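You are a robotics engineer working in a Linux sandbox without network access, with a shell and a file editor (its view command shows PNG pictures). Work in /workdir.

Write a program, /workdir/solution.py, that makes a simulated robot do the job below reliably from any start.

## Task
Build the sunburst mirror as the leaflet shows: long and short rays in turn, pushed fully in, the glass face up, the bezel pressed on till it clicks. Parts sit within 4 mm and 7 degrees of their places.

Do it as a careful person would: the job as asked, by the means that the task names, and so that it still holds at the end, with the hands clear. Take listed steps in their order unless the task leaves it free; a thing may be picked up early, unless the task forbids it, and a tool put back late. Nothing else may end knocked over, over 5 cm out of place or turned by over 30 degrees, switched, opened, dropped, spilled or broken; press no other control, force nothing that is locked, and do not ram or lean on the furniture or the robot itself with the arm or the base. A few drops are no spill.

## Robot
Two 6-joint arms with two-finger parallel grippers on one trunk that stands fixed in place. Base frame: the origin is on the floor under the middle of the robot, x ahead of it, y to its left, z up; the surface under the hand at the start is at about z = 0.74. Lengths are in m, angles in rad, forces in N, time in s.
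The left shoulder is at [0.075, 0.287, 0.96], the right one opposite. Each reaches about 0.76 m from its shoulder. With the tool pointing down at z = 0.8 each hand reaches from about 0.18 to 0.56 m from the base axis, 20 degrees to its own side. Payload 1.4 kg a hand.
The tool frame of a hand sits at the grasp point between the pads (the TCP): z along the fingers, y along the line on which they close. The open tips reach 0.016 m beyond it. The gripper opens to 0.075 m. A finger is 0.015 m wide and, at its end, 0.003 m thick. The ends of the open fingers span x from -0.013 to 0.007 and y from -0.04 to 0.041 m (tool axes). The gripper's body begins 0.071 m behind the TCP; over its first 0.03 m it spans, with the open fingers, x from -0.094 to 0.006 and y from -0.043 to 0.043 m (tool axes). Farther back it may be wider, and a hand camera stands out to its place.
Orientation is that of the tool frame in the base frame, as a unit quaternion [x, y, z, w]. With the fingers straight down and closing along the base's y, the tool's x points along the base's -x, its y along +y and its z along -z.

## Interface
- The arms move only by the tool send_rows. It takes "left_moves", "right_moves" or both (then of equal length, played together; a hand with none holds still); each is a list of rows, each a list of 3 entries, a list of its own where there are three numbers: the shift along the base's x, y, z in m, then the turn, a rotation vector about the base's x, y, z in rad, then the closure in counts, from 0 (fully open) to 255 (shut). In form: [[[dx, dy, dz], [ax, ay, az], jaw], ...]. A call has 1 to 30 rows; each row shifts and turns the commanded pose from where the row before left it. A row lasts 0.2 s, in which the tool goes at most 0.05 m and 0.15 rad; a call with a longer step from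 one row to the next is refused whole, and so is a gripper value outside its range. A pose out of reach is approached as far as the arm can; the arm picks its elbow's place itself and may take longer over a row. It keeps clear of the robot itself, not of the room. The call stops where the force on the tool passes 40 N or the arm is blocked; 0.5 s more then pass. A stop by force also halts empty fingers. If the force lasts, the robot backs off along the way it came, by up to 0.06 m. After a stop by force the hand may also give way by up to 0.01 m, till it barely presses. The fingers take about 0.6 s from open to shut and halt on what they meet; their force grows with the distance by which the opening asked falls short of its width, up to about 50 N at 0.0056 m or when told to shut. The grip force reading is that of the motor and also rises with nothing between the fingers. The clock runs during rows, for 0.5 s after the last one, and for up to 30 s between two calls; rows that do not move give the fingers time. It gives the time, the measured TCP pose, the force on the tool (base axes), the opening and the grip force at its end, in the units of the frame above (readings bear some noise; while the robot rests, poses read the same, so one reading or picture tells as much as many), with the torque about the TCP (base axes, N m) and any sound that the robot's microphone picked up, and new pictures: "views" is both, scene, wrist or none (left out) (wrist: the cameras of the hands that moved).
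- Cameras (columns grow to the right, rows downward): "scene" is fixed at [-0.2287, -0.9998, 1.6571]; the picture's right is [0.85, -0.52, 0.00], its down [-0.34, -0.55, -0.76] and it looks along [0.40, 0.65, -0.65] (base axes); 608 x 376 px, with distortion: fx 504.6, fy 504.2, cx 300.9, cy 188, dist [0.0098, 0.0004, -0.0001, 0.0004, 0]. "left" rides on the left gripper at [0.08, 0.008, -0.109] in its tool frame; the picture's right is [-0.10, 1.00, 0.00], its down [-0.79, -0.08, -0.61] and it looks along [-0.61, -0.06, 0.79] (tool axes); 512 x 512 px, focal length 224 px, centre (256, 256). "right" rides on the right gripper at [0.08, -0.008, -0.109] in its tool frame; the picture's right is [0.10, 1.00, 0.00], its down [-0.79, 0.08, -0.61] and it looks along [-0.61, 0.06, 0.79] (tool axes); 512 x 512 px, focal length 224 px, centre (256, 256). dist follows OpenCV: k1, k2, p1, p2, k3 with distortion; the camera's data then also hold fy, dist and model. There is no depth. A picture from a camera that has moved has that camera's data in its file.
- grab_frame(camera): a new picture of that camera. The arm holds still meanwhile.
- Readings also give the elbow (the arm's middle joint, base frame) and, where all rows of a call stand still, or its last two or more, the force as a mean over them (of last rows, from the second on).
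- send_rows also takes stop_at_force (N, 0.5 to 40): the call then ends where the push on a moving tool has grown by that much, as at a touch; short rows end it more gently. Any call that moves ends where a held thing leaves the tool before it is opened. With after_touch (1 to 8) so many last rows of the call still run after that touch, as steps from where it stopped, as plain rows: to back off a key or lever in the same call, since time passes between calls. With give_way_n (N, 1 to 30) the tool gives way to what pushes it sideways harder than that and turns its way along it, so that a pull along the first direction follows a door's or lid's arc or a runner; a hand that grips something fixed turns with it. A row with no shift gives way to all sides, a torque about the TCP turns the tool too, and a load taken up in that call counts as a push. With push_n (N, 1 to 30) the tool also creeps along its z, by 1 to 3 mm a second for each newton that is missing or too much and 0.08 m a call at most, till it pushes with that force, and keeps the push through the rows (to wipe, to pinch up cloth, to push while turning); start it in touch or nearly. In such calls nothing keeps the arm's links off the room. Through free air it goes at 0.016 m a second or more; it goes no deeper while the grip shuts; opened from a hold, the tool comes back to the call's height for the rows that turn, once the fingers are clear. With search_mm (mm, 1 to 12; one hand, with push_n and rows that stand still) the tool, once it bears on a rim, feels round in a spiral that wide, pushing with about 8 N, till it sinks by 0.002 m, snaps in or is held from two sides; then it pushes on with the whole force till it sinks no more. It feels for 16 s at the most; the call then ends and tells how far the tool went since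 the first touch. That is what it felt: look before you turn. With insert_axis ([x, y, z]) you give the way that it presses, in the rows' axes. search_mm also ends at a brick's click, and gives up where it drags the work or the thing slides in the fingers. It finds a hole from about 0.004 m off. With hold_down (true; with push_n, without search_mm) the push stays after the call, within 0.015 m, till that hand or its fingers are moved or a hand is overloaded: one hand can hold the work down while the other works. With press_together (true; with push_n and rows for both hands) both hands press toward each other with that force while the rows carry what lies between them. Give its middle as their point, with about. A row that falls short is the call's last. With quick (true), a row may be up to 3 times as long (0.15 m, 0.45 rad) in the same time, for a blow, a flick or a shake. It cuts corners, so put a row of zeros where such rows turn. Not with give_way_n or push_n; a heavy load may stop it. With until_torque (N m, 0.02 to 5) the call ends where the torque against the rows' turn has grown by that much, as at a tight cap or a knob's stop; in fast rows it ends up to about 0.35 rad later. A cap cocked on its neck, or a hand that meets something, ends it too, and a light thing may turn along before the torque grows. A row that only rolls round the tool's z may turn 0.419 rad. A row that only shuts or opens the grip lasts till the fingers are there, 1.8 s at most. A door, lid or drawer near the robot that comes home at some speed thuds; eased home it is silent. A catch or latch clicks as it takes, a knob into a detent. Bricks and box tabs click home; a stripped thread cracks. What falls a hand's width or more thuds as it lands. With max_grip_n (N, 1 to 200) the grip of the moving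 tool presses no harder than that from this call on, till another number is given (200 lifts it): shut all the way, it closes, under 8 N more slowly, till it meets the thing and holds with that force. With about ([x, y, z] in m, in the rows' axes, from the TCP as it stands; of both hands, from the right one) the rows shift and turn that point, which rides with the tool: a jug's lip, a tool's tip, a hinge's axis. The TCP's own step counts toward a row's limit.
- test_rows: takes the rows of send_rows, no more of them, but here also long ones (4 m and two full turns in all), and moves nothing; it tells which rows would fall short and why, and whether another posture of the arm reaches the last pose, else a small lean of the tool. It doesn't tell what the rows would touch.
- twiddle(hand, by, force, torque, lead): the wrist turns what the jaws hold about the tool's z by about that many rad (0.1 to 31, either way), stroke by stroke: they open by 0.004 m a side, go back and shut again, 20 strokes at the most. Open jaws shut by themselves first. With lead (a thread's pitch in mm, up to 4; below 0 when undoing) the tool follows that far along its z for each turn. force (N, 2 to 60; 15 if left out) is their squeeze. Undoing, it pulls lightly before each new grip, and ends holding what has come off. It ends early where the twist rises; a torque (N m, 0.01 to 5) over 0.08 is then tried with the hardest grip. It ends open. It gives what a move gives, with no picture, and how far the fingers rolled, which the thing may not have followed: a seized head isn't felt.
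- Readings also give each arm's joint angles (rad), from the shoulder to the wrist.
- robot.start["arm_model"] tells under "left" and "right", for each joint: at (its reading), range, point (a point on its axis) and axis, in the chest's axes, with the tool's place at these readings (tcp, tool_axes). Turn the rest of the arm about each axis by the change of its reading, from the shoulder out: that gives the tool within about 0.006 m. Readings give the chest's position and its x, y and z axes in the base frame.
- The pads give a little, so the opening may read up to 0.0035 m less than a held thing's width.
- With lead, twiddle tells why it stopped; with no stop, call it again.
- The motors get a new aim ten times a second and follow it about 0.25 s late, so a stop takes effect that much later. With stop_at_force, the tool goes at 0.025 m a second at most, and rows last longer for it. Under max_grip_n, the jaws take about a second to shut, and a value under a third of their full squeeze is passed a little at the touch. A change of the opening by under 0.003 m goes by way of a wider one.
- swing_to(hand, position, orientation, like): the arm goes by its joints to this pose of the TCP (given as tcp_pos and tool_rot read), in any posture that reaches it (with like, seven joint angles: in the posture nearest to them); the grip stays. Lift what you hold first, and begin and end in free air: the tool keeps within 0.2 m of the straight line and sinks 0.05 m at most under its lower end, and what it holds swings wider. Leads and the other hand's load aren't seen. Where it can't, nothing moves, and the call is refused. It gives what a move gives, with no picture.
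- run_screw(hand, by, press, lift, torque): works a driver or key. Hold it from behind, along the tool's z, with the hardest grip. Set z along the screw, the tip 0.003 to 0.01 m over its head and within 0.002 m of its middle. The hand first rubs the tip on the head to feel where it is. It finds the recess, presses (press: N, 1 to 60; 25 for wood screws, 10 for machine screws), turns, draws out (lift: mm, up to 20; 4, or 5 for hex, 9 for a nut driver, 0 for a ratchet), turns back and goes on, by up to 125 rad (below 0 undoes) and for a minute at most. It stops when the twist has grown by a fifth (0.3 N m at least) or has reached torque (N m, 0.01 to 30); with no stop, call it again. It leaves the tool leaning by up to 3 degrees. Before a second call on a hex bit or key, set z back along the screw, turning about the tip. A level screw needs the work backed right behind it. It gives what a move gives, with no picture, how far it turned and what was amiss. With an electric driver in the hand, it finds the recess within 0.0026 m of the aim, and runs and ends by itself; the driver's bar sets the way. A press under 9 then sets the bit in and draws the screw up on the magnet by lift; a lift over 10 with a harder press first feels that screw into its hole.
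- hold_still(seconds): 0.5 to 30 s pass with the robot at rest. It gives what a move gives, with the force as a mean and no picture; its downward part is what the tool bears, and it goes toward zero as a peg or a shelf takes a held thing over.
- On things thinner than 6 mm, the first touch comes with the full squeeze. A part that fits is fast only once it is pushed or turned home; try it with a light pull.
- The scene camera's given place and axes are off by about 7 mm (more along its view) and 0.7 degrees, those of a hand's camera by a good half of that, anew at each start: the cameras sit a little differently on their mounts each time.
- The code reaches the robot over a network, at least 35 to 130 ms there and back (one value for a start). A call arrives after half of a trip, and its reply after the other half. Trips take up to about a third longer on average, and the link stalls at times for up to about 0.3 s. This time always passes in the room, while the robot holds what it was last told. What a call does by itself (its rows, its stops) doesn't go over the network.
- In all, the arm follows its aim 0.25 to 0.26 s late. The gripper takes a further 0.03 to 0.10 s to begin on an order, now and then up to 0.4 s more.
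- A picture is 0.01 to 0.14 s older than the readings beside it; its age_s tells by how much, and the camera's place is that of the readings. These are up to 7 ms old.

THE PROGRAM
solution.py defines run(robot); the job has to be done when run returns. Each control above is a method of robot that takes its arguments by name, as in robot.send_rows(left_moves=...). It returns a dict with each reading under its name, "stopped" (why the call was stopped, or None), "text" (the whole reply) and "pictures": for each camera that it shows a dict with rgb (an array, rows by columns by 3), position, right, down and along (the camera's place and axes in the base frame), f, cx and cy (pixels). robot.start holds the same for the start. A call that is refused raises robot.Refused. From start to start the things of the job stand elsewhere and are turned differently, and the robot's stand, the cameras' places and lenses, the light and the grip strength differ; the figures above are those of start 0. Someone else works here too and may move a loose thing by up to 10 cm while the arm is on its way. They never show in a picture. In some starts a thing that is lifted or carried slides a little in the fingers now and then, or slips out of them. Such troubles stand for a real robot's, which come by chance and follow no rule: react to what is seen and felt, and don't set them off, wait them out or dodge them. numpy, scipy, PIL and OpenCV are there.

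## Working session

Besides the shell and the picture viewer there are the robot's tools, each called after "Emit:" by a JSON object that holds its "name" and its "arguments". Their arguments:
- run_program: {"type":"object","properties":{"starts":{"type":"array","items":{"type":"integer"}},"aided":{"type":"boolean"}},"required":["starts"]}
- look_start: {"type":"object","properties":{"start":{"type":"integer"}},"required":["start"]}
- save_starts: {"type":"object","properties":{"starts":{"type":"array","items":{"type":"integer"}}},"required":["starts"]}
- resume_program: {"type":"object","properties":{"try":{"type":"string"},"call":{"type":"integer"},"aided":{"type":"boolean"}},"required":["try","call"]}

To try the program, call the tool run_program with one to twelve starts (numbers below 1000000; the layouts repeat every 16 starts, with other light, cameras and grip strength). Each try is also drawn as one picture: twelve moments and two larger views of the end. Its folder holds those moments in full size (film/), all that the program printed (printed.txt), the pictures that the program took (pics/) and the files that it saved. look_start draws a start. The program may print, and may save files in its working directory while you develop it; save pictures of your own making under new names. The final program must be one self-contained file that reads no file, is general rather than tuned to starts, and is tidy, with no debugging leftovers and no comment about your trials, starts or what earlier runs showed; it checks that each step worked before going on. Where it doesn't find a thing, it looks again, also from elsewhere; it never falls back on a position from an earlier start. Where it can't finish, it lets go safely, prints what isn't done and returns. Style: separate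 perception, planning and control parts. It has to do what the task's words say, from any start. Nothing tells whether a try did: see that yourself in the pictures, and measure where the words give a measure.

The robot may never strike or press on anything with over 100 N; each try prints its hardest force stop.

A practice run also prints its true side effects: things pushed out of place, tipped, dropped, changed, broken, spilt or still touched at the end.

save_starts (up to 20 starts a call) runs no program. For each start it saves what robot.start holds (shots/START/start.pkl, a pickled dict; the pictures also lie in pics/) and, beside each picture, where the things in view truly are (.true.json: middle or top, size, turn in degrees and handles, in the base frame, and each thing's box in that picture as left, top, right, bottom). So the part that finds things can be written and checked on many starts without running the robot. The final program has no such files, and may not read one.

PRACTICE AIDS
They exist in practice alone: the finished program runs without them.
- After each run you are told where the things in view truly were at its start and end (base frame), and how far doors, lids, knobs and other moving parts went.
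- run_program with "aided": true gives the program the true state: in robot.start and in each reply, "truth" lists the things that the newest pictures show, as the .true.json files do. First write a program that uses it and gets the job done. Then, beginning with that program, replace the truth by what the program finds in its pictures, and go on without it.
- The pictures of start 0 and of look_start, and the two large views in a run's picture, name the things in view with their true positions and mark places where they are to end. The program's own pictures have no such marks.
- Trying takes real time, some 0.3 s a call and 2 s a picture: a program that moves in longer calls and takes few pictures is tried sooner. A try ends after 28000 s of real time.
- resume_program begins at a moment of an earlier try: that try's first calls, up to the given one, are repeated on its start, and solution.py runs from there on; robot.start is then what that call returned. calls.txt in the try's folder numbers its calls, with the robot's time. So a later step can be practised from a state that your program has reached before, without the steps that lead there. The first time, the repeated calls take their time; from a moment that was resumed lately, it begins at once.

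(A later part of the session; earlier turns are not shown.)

View /workdir/dev/layouts.png

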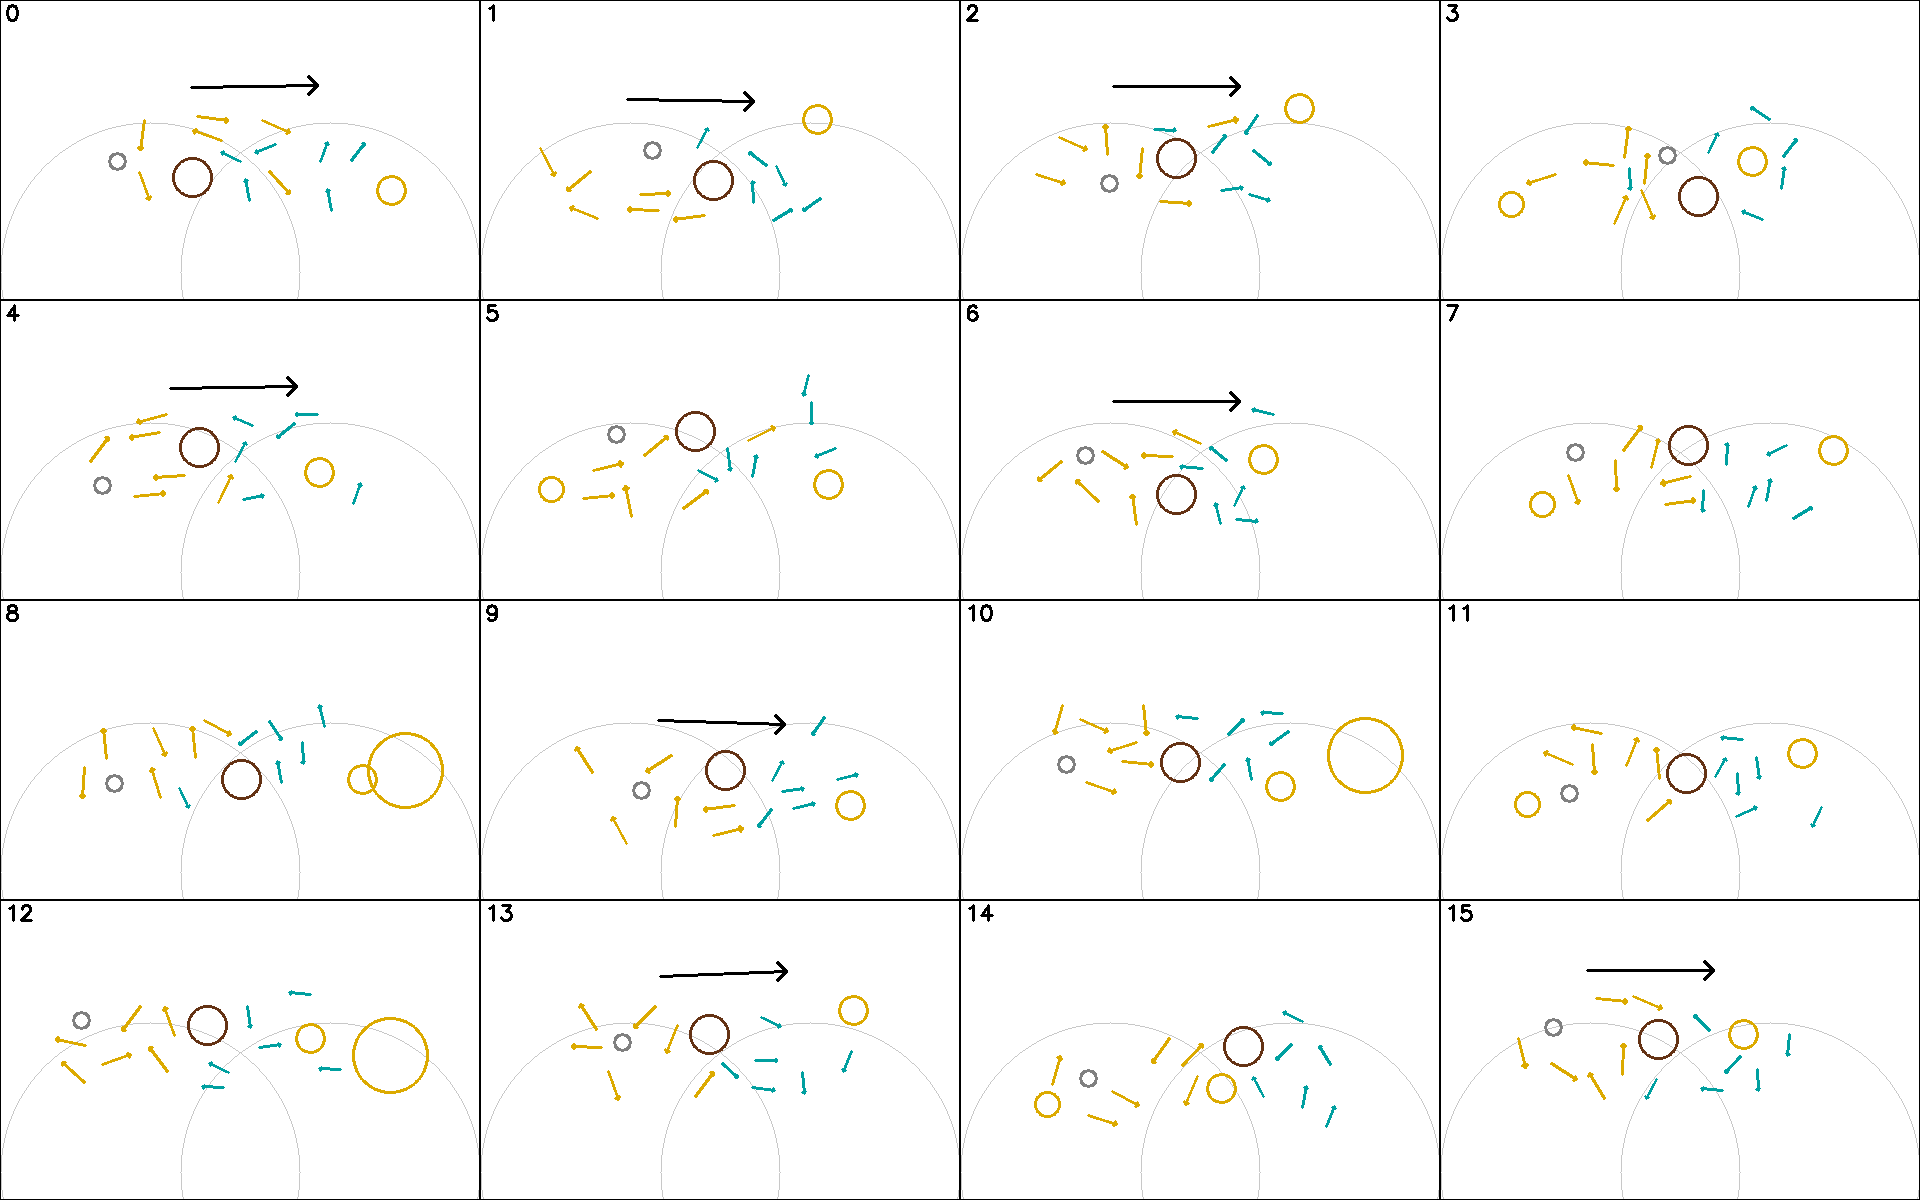

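View /workdir/dev/scenes.jpg

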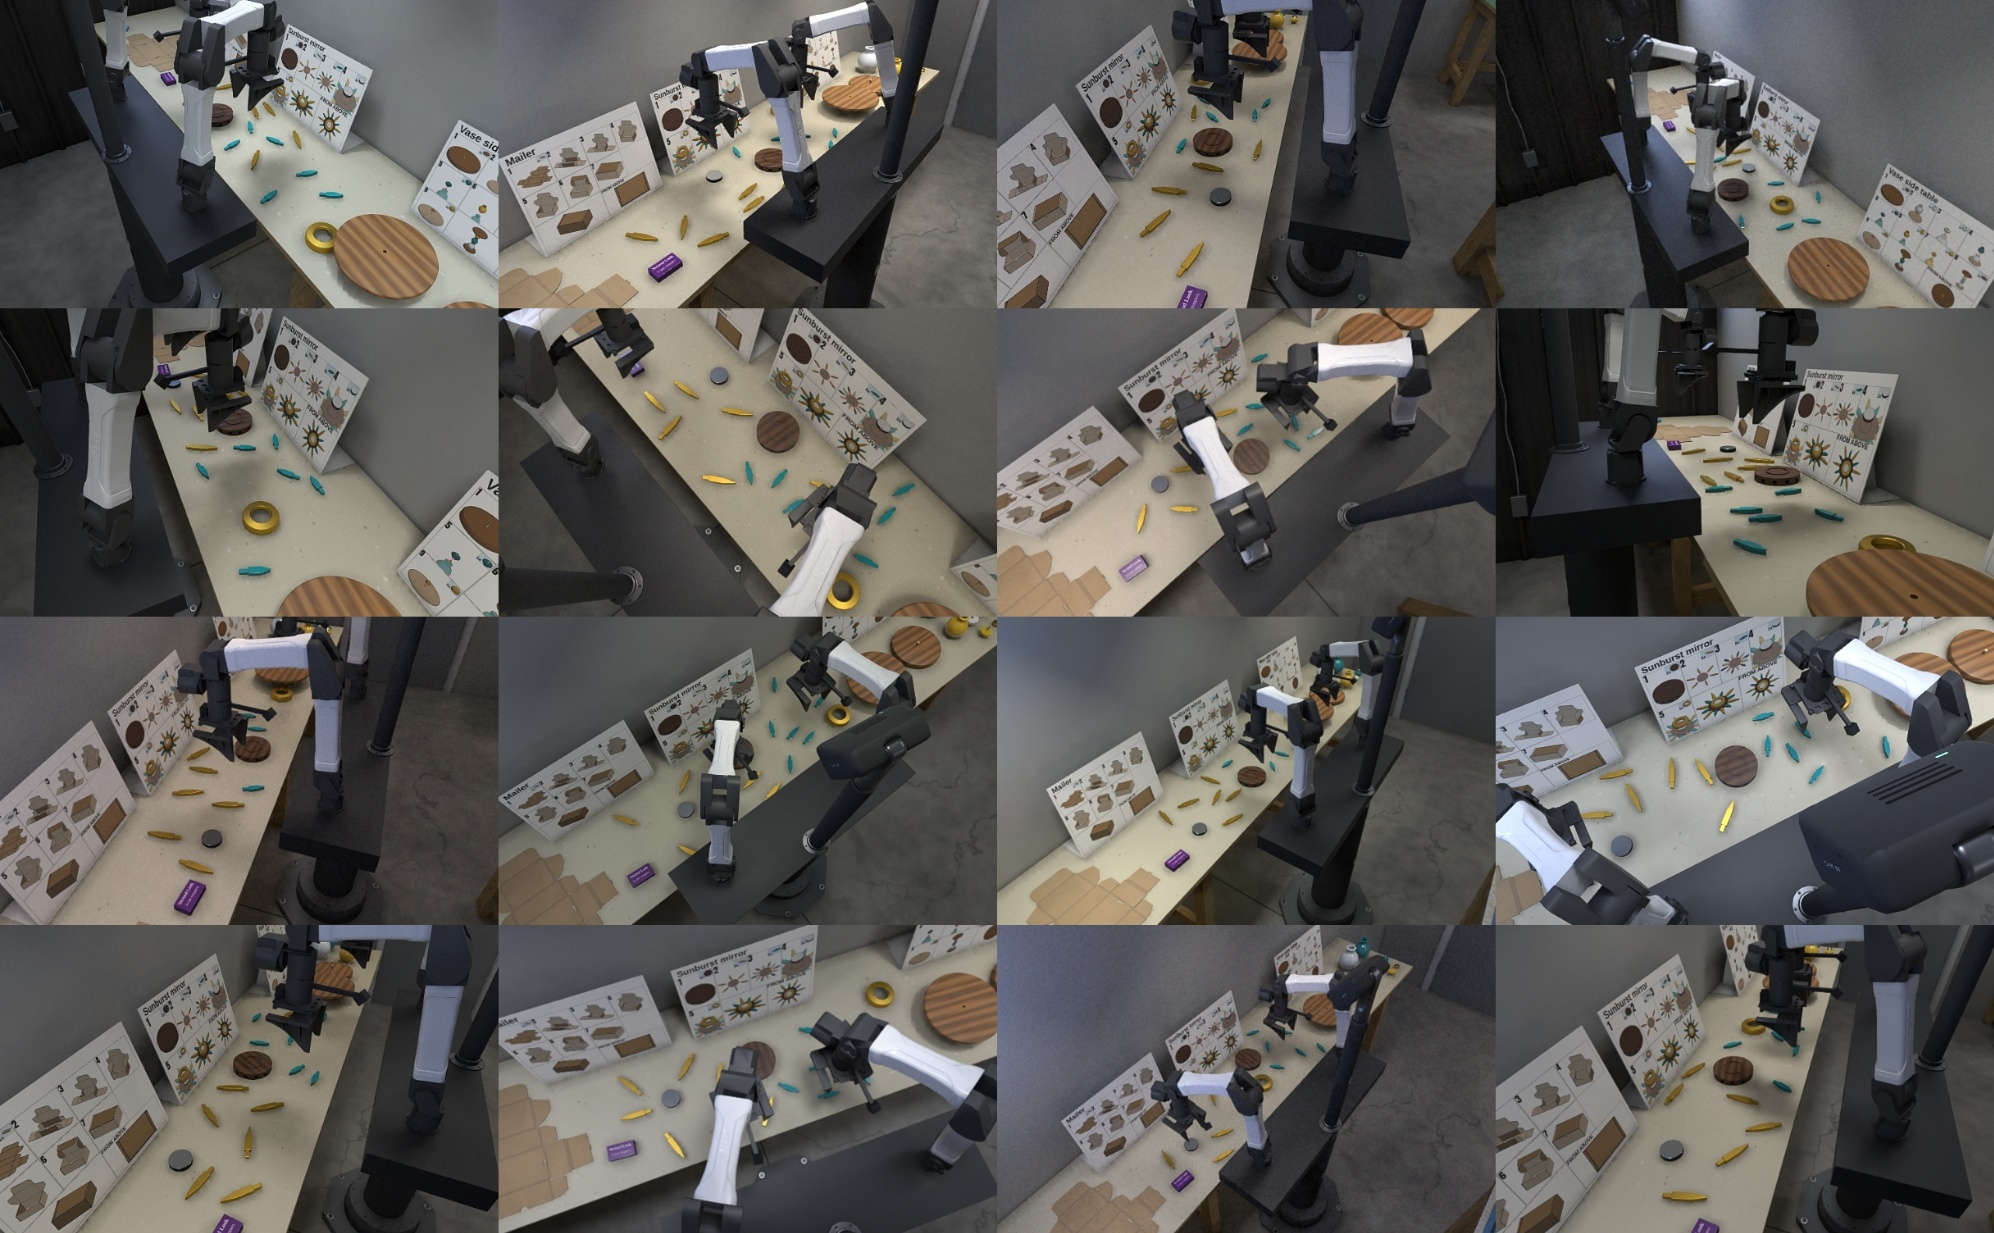

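```bash
cd /workdir && cat > dev/explib.py <<'E'
import numpy as np, pickle, time
from scipy.spatial.transform import Rotation as Rot
DOWN=np.diag([-1.,1.,-1.])
def ori(yaw=0,pitch=0,roll=0):
    return Rot.from_euler('z',yaw,degrees=True).as_matrix()@Rot.from_euler('y',-pitch,degrees=True).as_matrix()@Rot.from_euler('x',roll,degrees=True).as_matrix()@DOWN
class X:
    def __init__(s,robot):
        s.r=robot; s.last=robot.start; s.log=[]
        s.p={h:np.array(robot.start[h+'_tcp_pos']) for h in('left','right')}
        s.R={h:Rot.from_quat(robot.start[h+'_tool_rot']).as_matrix() for h in('left','right')}
        s.j={'left':0,'right':0}
        s.things={}
        s.rec('start',robot.start)
    def rec(s,tag,r):
        s.log.append((tag,{h:(s.p[h].copy(),s.R[h].copy()) for h in s.p},r))
    def rows(s,h,p,R,step=.04,n=None):
        d=np.array(p)-s.p[h]; w=Rot.from_matrix(R@s.R[h].T).as_rotvec()
        n=n or max(1,int(np.ceil(max(np.linalg.norm(d)/step,np.linalg.norm(w)/.14))))
        return [[(d/n).tolist(),(w/n).tolist(),s.j[h]]]*n
    def go(s,h,p=None,R=None,jaw=None,step=.04,tag='',still=0,**k):
        p=s.p[h] if p is None else np.array(p,float); R=s.R[h] if R is None else R
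        if jaw is not None: s.j[h]=jaw
        rows=s.rows(h,p,R,step)+[[[0,0,0],[0,0,0],s.j[h]]]*still
        while rows:
            kk=dict(k)
            if len(rows)>30: kk.pop('views',None)
            r=s.r.send_rows(**{h+'_moves':rows[:30]},**kk); rows=rows[30:]
        s.p[h]=p;s.R[h]=R;s.last=r;s.rec(tag,r); s.show(h,r,tag)
        return r
    def show(s,h,r,tag=''):
        e=np.array(r[h+'_tcp_pos'])-s.p[h]; w=Rot.from_matrix(Rot.from_quat(r[h+'_tool_rot']).as_matrix()@s.R[h].T).as_rotvec()
        print(tag,h,'t',r['time_s'],'cmd',s.p[h].round(4),'err mm',(e*1e3).round(1),'deg',np.degrees(w).round(1),'F',r[h+'_contact_force'],'T',r[h+'_torque'],'w',r[h+'_grip_width'],r[h+'_finger_force'],r['stopped'])
    def save(s,name='log.pkl'):
        pickle.dump(s.log,open(name,'wb'))
E
cat dev/explib.py > solution.py; cat >> solution.py <<'E'
def run(robot):
    x=X(robot)
    print([a for a in dir(robot) if not a.startswith('_')])
    T=robot.start['truth']; print(type(T), T if not isinstance(T,list) else T[:2])
    r=x.go('left',[.36,.25,1.0],ori(),tag='a'); print(r['text']); print(r.keys())
    r=x.go('right',[.45,-.05,1.05],ori(0,75),views='wrist',tag='leaf'); print(r['text'])
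    x.go('right',[.56,-.14,1.06],ori(0,80),views='wrist',tag='leaf')
    x.go('right',[.56,.04,1.06],ori(0,80),views='wrist',tag='leaf')
    x.go('right',[.55,.04,.95],ori(0,75),views='wrist',tag='leaf')
    x.go('right',[.55,-.12,.95],ori(0,75),views='wrist',tag='leaf')
    x.go('right',[.38,-.3,.95],ori())
    x.go('right',[.38,-.506,.83],ori(),views='wrist',tag='bezel')
    x.go('right',[.35,-.48,.83],ori(-40,30),views='wrist',tag='bezel')
    x.go('right',[.33,-.3,.83],ori(12,0))
    x.go('right',[.33,-.293,.785],ori(12,0),views='wrist',tag='teal')
    x.go('right',[.33,-.3,.83],ori(12,0))
    x.go('right',[.38,-.11,.83],ori(42,0))
    x.go('right',[.38,-.11,.785],ori(42,0),views='wrist',tag='gold')
    x.go('right',[.38,-.3,.95],ori())
    x.go('left',[.42,.16,.81],ori(),views='wrist',tag='hub')
    x.go('left',[.30,.16,.81],ori(),tag='hub')
    x.go('left',[.28,.16,.785],ori(),views='wrist',tag='hub')
    x.go('left',[.33,.16,.83],ori(0,30),views='wrist',tag='hub')
    x.go('left',[.44,.41,.83],ori())
    x.go('left',[.44,.41,.79],ori(),views='wrist',tag='mirror')
    r=x.go('left',[.42,.41,.81],ori(0,30),views='wrist',tag='mirror')
    print(r['truth'])
    r=robot.test_rows(left_moves=[[[.3,0,0],[0,0,0],0],[[-.3,0,0],[0,0,3.],0]]); print(r)
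    r=robot.grab_frame(camera='left'); print(r['text'], r.keys())
    x.save()
E
```

```text
(no output)
```

Emit:
{"name": "run_program", "arguments": {"starts": [0], "aided": true}}

```text
start 0: the program ran to its end; ended at 34 s after 24 calls; force stops 0; side effects: none; picture: runs/003_start0/film.png
truly, at the start (base frame, m): mirror hub middle [0.374, 0.16, 0.752], turned -14.0 degrees; long gold ray middle [0.571, 0.092, 0.746], turned -98.0 degrees; short teal ray middle [0.444, 0.03, 0.746], turned 65.0 degrees; long gold ray middle [0.544, -0.121, 0.746], turned -114.0 degrees; short teal ray middle [0.46, -0.28, 0.746], turned -21.0 degrees; long gold ray middle [0.358, -0.133, 0.746], turned -138.0 degrees; short teal ray middle [0.471, -0.086, 0.746], turned 113.0 degrees; long gold ray middle [0.347, 0.318, 0.746], turned -159.0 degrees; short teal ray middle [0.334, -0.025, 0.746], turned 10.0 degrees; long gold ray middle [0.515, 0.107, 0.746], turned 71.0 degrees; short teal ray middle [0.299, -0.299, 0.746], turned 12.0 degrees; long gold ray middle [0.517, 0.325, 0.746], turned 172.0 degrees; short teal ray middle [0.461, -0.394, 0.746], turned -38.0 degrees; round mirror middle [0.427, 0.41, 0.747], turned -8.0 degrees; gold bezel middle [0.331, -0.506, 0.752], turned -23.0 degrees; leaflet middle [0.678, -0.047, 0.887], turned -89.0 degrees
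truly, at the end (base frame, m): mirror hub middle [0.374, 0.16, 0.752], turned -14.0 degrees; long gold ray middle [0.571, 0.092, 0.746], turned -98.0 degrees; short teal ray middle [0.444, 0.03, 0.746], turned 65.0 degrees; long gold ray middle [0.544, -0.121, 0.746], turned -114.0 degrees; short teal ray middle [0.46, -0.28, 0.746], turned -21.0 degrees; long gold ray middle [0.358, -0.133, 0.746], turned -138.0 degrees; short teal ray middle [0.471, -0.086, 0.746], turned 113.0 degrees; long gold ray middle [0.347, 0.318, 0.746], turned -159.0 degrees; short teal ray middle [0.334, -0.025, 0.746], turned 10.0 degrees; long gold ray middle [0.515, 0.107, 0.746], turned 71.0 degrees; short teal ray middle [0.299, -0.299, 0.746], turned 12.0 degrees; long gold ray middle [0.517, 0.325, 0.746], turned 172.0 degrees; short teal ray middle [0.461, -0.394, 0.746], turned -38.0 degrees; round mirror middle [0.427, 0.41, 0.747], turned -8.0 degrees; gold bezel middle [0.331, -0.506, 0.752], turned -23.0 degrees; stopper pack middle [0.335, 0.51, 0.75], turned -95.0 degrees
tretched; short by 0.058 m and 0.0 rad; no clear posture reaches the last pose from here)', 'truth': [{'name': 'mirror hub', 'centre': [0.374, 0.16, 0.752], 'size': [0.128, 0.128, 0.025], 'yaw': -14.0, 'tilt': 0, 'foot_top_z': [0.74, 0.765]}, {'name': 'long gold ray', 'centre': [0.571, 0.092, 0.746], 'size': [0.099, 0.017, 0.012], 'yaw': -98.0, 'tilt': 0, 'foot_top_z': [0.74, 0.752]}, {'name': 'short teal ray', 'centre': [0.444, 0.03, 0.746], 'size': [0.071, 0.017, 0.012], 'yaw': 65.0, 'tilt': 0, 'foot_top_z': [0.74, 0.752]}, {'name': 'long gold ray', 'centre': [0.544, -0.121, 0.746], 'size': [0.099, 0.017, 0.012], 'yaw': -114.0, 'tilt': 0, 'foot_top_z': [0.74, 0.752]}, {'name': 'short teal ray', 'centre':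 [0.46, -0.28, 0.746], 'size': [0.071, 0.017, 0.012], 'yaw': -21.0, 'tilt': 0, 'foot_top_z': [0.74, 0.752]}, {'name': 'long gold ray', 'centre': [0.358, -0.133, 0.746], 'size': [0.099, 0.017, 0.012], 'yaw': -138.0, 'tilt': 0, 'foot_top_z': [0.74, 0.752]}, {'name': 'short teal ray', 'centre': [0.471, -0.086, 0.746], 'size': [0.071, 0.017, 0.012], 'yaw': 113.0, 'tilt': 0, 'foot_top_z': [0.74, 0.752]}, {'name': 'long gold ray', 'centre': [0.347, 0.318, 0.746], 'size': [0.099, 0.017, 0.012], 'yaw': -159.0, 'tilt': 0, 'foot_top_z': [0.74, 0.752]}, {'name': 'short teal ray', 'centre': [0.334, -0.025, 0.746], 'size': [0.071, 0.017, 0.012], 'yaw': 10.0, 'tilt': 0, 'foot_top_z': [0.74, 0.752]}, {'name': 'long gold ray', 'centre': [0.515, 0.107, 0.746], 'size': [0.099, 0.017, 0.012], 'yaw': 71.0, 'tilt': 0, 'foot_top_z': [0.74, 0.752]}, {'name': 'short teal ray', 'centre': [0.299, -0.299, 0.746], 'size': [0.071, 0.017, 0.012], 'yaw': 12.0, 'tilt': 0, 'foot_top_z': [0.74, 0.752]}, {'name': 'long gold ray', 'centre': [0.517, 0.325, 0.746], 'size': [0.099, 0.017, 0.012], 'yaw': 172.0, 'tilt': 0, 'foot_top_z': [0.74, 0.752]}, {'name': 'short teal ray', 'centre': [0.461, -0.394, 0.746], 'size': [0.071, 0.017, 0.012], 'yaw': -38.0, 'tilt': 0, 'foot_top_z': [0.74, 0.752]}, {'name': 'round mirror', 'centre': [0.427, 0.41, 0.747], 'size': [0.058, 0.058, 0.014], 'yaw': -8.0, 'tilt': 0, 'foot_top_z': [0.74, 0.754]}, {'name': 'gold bezel', 'centre': [0.331, -0.506, 0.752], 'size': [0.094, 0.094, 0.025], 'yaw': -23.0, 'tilt': 0, 'foot_top_z': [0.74, 0.765]}, {'name': 'stopper pack', 'centre': [0.335, 0.51, 0.75], 'size': [0.08, 0.045, 0.02], 'yaw': -95.0, 'tilt': 0, 'foot_top_z': [0.74, 0.76]}], 'pictures': {}}
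taken dict_keys(['stopped', 'text', 'taken', 'truth', 'pictures'])
```

```bash
cd /workdir; ls -R runs/003_start0 | head -80; cut -c1-330 runs/003_start0/printed.txt; head -5 runs/003_start0/calls.txt | cut -c1-300
```

```text
runs/003_start0:
calls.txt
film
film.png
log.pkl
pics
printed.txt
solution.py

runs/003_start0/film:
00_0s.png
01_6s.png
02_6s.png
03_12s.png
04_12s.png
05_18s.png
06_18s.png
07_25s.png
08_25s.png
09_30s.png
10_30s.png
11_34s.png

runs/003_start0/pics:
000_left.json
000_left.png
000_right.json
000_right.png
000_scene.json
000_scene.png
002_right.json
002_right.png
003_right.json
003_right.png
005_right.json
005_right.png
006_right.json
006_right.png
007_right.json
007_right.png
010_right.json
010_right.png
011_right.json
011_right.png
014_right.json
014_right.png
017_right.json
017_right.png
020_left.json
020_left.png
022_left.json
022_left.png
023_left.json
023_left.png
026_left.json
026_left.png
027_left.json
027_left.png
029_left.json
029_left.png
['Refused', 'start']
<class 'list'> [{'name': 'mirror hub', 'centre': [0.374, 0.16, 0.752], 'size': [0.128, 0.128, 0.025], 'yaw': -14.0, 'tilt': 0, 'foot_top_z': [0.74, 0.765]}, {'name': 'long gold ray', 'centre': [0.571, 0.092, 0.746], 'size': [0.099, 0.017, 0.012], 'yaw': -98.0, 'tilt': 0, 'foot_top_z': [0.74, 0.752]}]
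a left t 1.6 cmd [0.36 0.25 1.  ] err mm [ 2.7 -0.6 -0.8] deg [ 0.5 -1.   1.7] F [-3.8, 0.6, -2.6] T [-0.06, -0.02, 0.03] w 0.075 0.1 None
time_s: 1.6
left_tcp_pos: [0.3627, 0.2494, 0.9992]
left_tool_rot: [-0.015, 1.0, 0.004, 0.009]
left_contact_force: [-3.8, 0.6, -2.6]
left_torque: [-0.06, -0.02, 0.03]
left_grip_width: 0.075
left_finger_force: 0.1
left_joint angles: [0.145, 0.291, 0.0, 1.412, 1.424, 1.58, 0.175]
left_elbow: [0.155, 0.286, 1.2132]
right_tcp_pos: [0.29, -0.1633, 1.0241]
right_tool_rot: [-0.005, 1.0, 0.008, -0.003]
right_contact_force: [-0.1, -0.1, -0.3]
right_torque: [-0.02, 0.04, 0.03]
right_grip_width: 0.075
right_finger_force: 0.2
right_joint angles: [0.456, 0.141, 0.0, 1.499, 1.499, 1.555, 0.445]
right_elbow: [0.1111, -0.2749, 1.2212]
left joints allow a turn about the tool's z of: [2.269, -1.92]
chest position: [-0.0, 0.0, 0.9599]
chest axes: [[1.0, 0.0, 0.0], [0.0, 1.0, -0.0001], [0.0, 0.0001, 1.0]]
dict_keys(['stopped', 'text', 'time_s', 'left_tcp_pos', 'left_tool_rot', 'left_contact_force', 'left_torque', 'left_grip_width', 'left_finger_force', 'left_joint angles', 'left_elbow', 'right_tcp_pos', 'right_tool_rot', 'right_contact_force', 'right_torque', 'right_grip_width', 'right_finger_force', 'right_joint angles', 'right_
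leaf right t 4.2 cmd [ 0.45 -0.05  1.05] err mm [-4.7 -1.9 -2.3] deg [0.4 2.4 0.9] F [0.8, -0.1, 1.3] T [0.01, 0.03, 0.01] w 0.075 0.0 None
time_s: 4.2
left_tcp_pos: [0.3609, 0.251, 0.9996]
left_tool_rot: [-0.005, 1.0, 0.004, 0.004]
left_contact_force: [-3.5, 1.3, -1.4]
left_torque: [-0.01, -0.07, 0.06]
left_grip_width: 0.075
left_finger_force: 0.1
left_joint angles: [0.143, 0.291, 0.0, 1.41, 1.433, 1.58, 0.154]
left_elbow: [0.155, 0.286, 1.2132]
right_tcp_pos: [0.4453, -0.0519, 1.0477]
right_tool_rot: [-0.004, 0.806, 0.008, 0.592]
right_contact_force: [0.8, -0.1, 1.3]
right_torque: [0.01, 0.03, 0.01]
right_grip_width: 0.075
right_finger_force: 0.0
right_joint angles: [0.796, 0.033, 0.0, 1.995, -0.044, 2.304, 0.297]
right_elbow: [0.08, -0.2789, 1.224]
right joints allow a turn about the tool's z of: [1.745, -2.269]
chest position: [-0.0, -0.0001, 0.9599]
chest axes: [[1.0, 0.0, 0.0], [0.0, 1.0, 0.0], [0.0, 0.0, 1.0]]
leaf right t 5.6 cmd [ 0.56 -0.14  1.06] err mm [-6.8 -8.4 -5.5] deg [ 0.1  1.4 -1.6] F [-4.4, -1.7, -0.4] T [0.0, 0.08, -0.05] w 0.075 0.0 None
leaf right t 7.2 cmd [0.56 0.04 1.06] err mm [-2.3  1.9  7.2] deg [ 0.7 -1.   1.9] F [-4.5, -3.8, -1.2] T [-0.03, -0.04, -0.01] w 0.075 0.0 None
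leaf right t 8.4 cmd [0.55 0.04 0.95] err mm [-2.5 -3.1  6.7] deg [-1.6  0.7  0.4] F [-0.7, -0.3, 1.4] T [-0.12, 0.01, 0.04] w 0.075 0.2 None
leaf right t 9.8 cmd [ 0.55 -0.12  0.95] err mm [ -0.9  -6.1 -13.4] deg [-0.8  1.8 -2.1] F [4.1, 2.7, -1.3] T [0.04, 0.03, 0.04] w 0.075 0.1 None
 right t 12.4 cmd [ 0.38 -0.3   0.95] err mm [ 5.  -1.8 -2. ] deg [-1.  -2.2 -1.3] F [-5.1, 0.8, -1.8] T [-0.04, -0.02, -0.08] w 0.075 0.1 None
bezel right t 14.2 cmd [ 0.38  -0.506  0.83 ] err mm [-8.1  4.2  4.8] deg [-0.2  1.4 -1.8] F [-3.9, 1.8, 0.3] T [0.04, 0.06, -0.07] w 0.075 0.0 None
bezel right t 16.1 cmd [ 0.35 -0.48  0.83] err mm [-6.2  5.3 -7.1] deg [2.  2.8 2.6] F [2.9, -2.3, -1.2] T [0.05, 0.01, 0.05] w 0.075 0.2 None
 right t 18.3 cmd [ 0.33 -0.3   0.83] err mm [ 1.6 -3.5  1.7] deg [-0.6 -1.8 -1.3] F [-3.0, 0.0, 0.1] T [-0.08, -0.02, -0.03] w 0.075 0.1 None
teal right t 19.3 cmd [ 0.33  -0.293  0.785] err mm [-0.1 -3.6  6.9] deg [-0.6  0.2  0.3] F [-0.2, -0.8, 0.8] T [-0.08, 0.06, 0.06] w 0.075 0.1 None
 right t 20.3 cmd [ 0.33 -0.3   0.83] err mm [-0.2  0.3 -7.9] deg [-0.7 -0.2 -0.2] F [0.9, 0.0, -1.1] T [-0.05, -0.04, -0.07] w 0.075 0.0 None
 right t 21.9 cmd [ 0.38 -0.11  0.83] err mm [5.2 3.4 3.1] deg [ 1.2 -2.1 -0.9] F [-3.1, -1.0, 0.2] T [-0.02, -0.04, -0.07] w 0.075 0.1 None
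gold right t 22.8 cmd [ 0.38  -0.11   0.785] err mm [-0.4  1.   9.1] deg [ 0.  -0.1 -0.4] F [0.2, 0.1, 1.0] T [-0.06, 0.04, -0.05] w 0.075 0.0 None
 right t 24.8 cmd [ 0.38 -0.3   0.95] err mm [  2.2  -0.7 -11.5] deg [-0.7  0.2  1.3] F [-0.1, -1.2, -2.5] T [0.05, -0.08, 0.03] w 0.075 0.0 None
hub left t 26.6 cmd [0.42 0.16 0.81] err mm [-10.5   6.4   1.3] deg [ 0.9  1.9 -0.8] F [-5.8, 1.4, -0.7] T [0.07, 0.04, -0.03] w 0.075 0.1 None
hub left t 27.8 cmd [0.3  0.16 0.81] err mm [-5.4  4.2 -2.2] deg [ 1.4  2.3 -1. ] F [2.6, 0.5, -1.2] T [0.06, 0.04, -0.06] w 0.075 0.1 None
hub left t 28.5 cmd [0.28  0.16  0.785] err mm [-5.3  6.2 -0.1] deg [ 1.1  2.1 -0.6] F [0.4, -0.4, -0.6] T [0.03, 0.01, -0.02] w 0.075 0.1 None
hub left t 29.9 cmd [0.33 0.16 0.83] err mm [-5.8 -0.1 -4.2] deg [-0.   2.9 -0.4] F [3.7, -1.6, 0.2] T [0.0, 0.04, -0.02] w 0.075 0.2 None
 left t 32.0 cmd [0.44 0.41 0.83] err mm [2.9 2.6 2.3] deg [ 0.7 -2.3  1.1] F [-6.6, -2.1, -0.7] T [0.03, -0.04, 0.04] w 0.075 0.1 None
mirror left t 32.8 cmd [0.44 0.41 0.79] err mm [-1.3  2.4  8.9] deg [0.1 0.  0.6] F [-0.3, 0.5, 1.2] T [0.01, 0.01, 0.02] w 0.075 0.0 None
mirror left t 34.2 cmd [0.42 0.41 0.81] err mm [-13.6  -2.8 -11.3] deg [-0.5  4.7  0.7] F [2.8, -0.1, -1.8] T [-0.01, 0.05, 0.03] w 0.075 0.1 None
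[{'name': 'mirror hub', 'centre': [0.374, 0.16, 0.752], 'size': [0.128, 0.128, 0.025], 'yaw': -14.0, 'tilt': 0, 'foot_top_z': [0.74, 0.765]}, {'name': 'long gold ray', 'centre': [0.571, 0.092, 0.746], 'size': [0.099, 0.017, 0.012], 'yaw': -98.0, 'tilt': 0, 'foot_top_z': [0.74, 0.752]}, {'name': 'short teal ray', 'centre': [0.444
{'stopped': None, 'text': 'left hand would fall short: row 1, 2 (row 1: the arm is stretched; short by 0.058 m and 0.0 rad; no clear posture reaches the last pose from here)', 'left hand would fall short': 'row 1, 2 (row 1: the arm is stretched; short by 0.058 m and 0.0 rad; no clear posture reaches the last pose from here)', 't
taken dict_keys(['stopped', 'text', 'taken', 'truth', 'pictures'])
1 1.6 s send_rows
2 4.2 s send_rows
3 5.6 s send_rows
4 7.2 s send_rows
5 8.4 s send_rows
```

```bash
cd /workdir && cat > dev/mont.py <<'E'
import sys,cv2,numpy as np
out,cols,scale=sys.argv[1],int(sys.argv[2]),float(sys.argv[3])
ims=[]
for f in sys.argv[4:]:
    crop=None
    if ':' in f: f,c=f.split(':'); crop=list(map(int,c.split(',')))
    im=cv2.imread(f)
    if crop: im=im[crop[1]:crop[3],crop[0]:crop[2]]
    im=cv2.resize(im,None,fx=scale,fy=scale,interpolation=cv2.INTER_CUBIC if scale>1 else cv2.INTER_AREA)
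    cv2.putText(im,f.split('/')[-1][:-4],(3,14),0,.5,(0,0,255),1)
    ims.append(im)
H=max(i.shape[0] for i in ims);W=max(i.shape[1] for i in ims)
ims=[cv2.copyMakeBorder(i,0,H-i.shape[0],0,W-i.shape[1],0) for i in ims]
while len(ims)%cols: ims.append(np.zeros_like(ims[0]))
cv2.imwrite(out,np.vstack([np.hstack(ims[i:i+cols]) for i in range(0,len(ims),cols)]))
E
P=runs/003_start0/pics; python3 dev/mont.py dev/m.png 2 1.7 $P/002_right.png $P/003_right.png $P/005_right.png $P/006_right.png
```

```text
(no output)
```

View /workdir/dev/m.png

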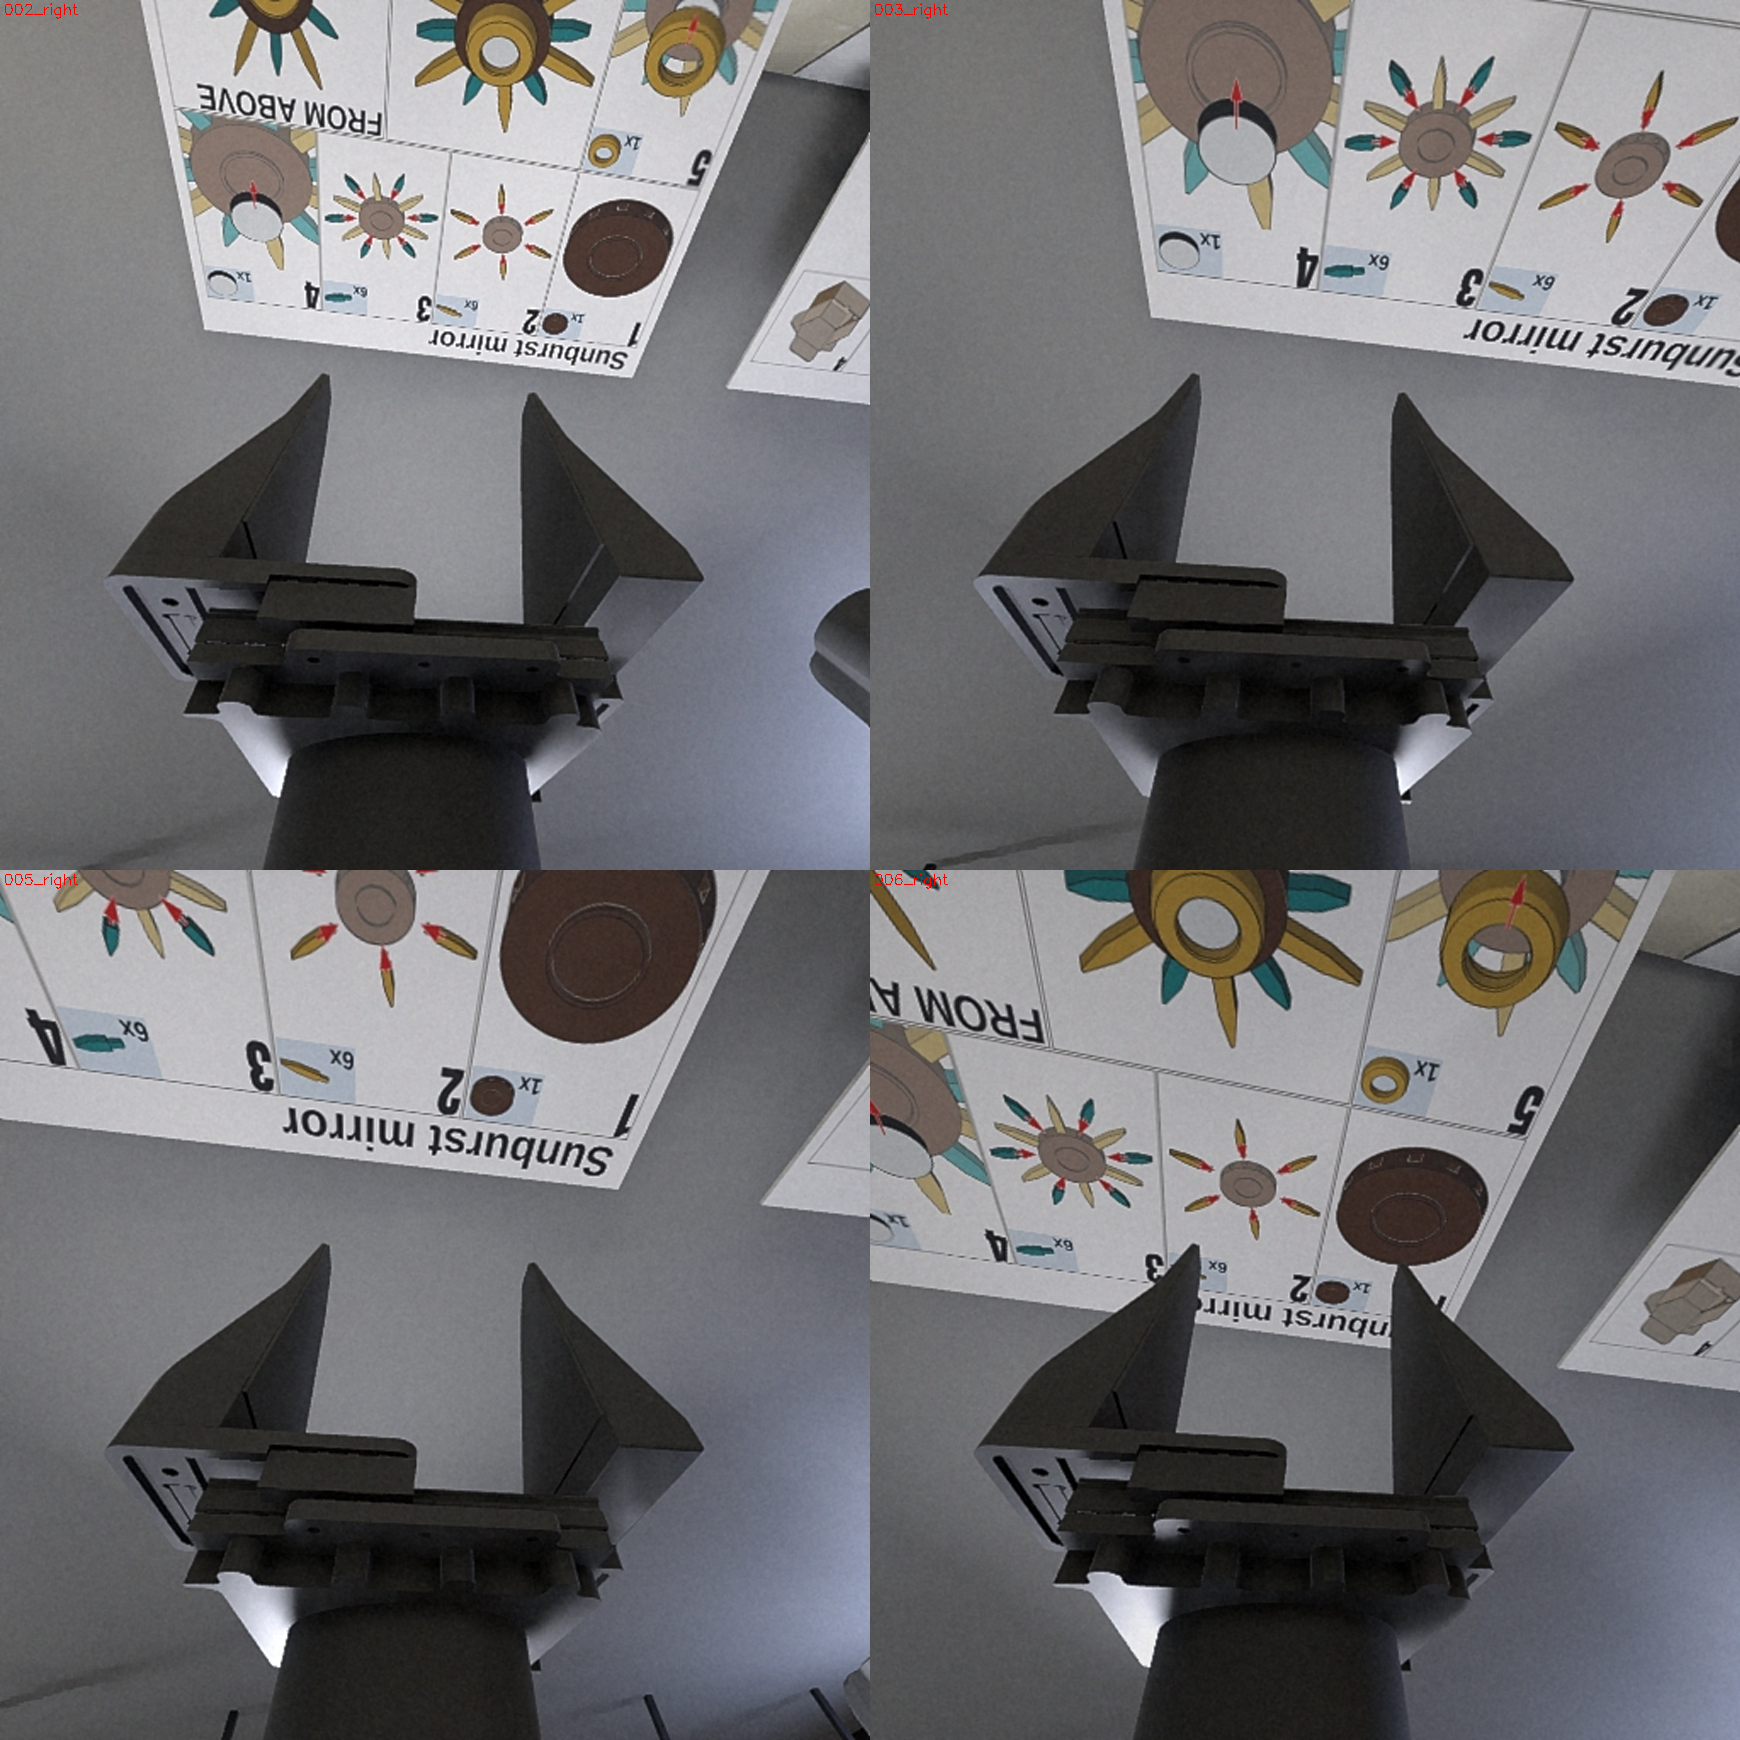

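```bash
cd /workdir && P=runs/003_start0/pics; python3 dev/mont.py dev/m.jpg 3 2 $P/010_right.png:100,30,420,330 $P/011_right.png:100,0,420,300 $P/014_right.png:100,30,420,330 $P/017_right.png:100,30,420,330 $P/020_left.png:100,30,420,330 $P/022_left.png:100,80,420,380 $P/023_left.png:100,0,420,300 $P/026_left.png:100,30,420,330 $P/027_left.png:100,0,420,300
```

```text
(no output)
```

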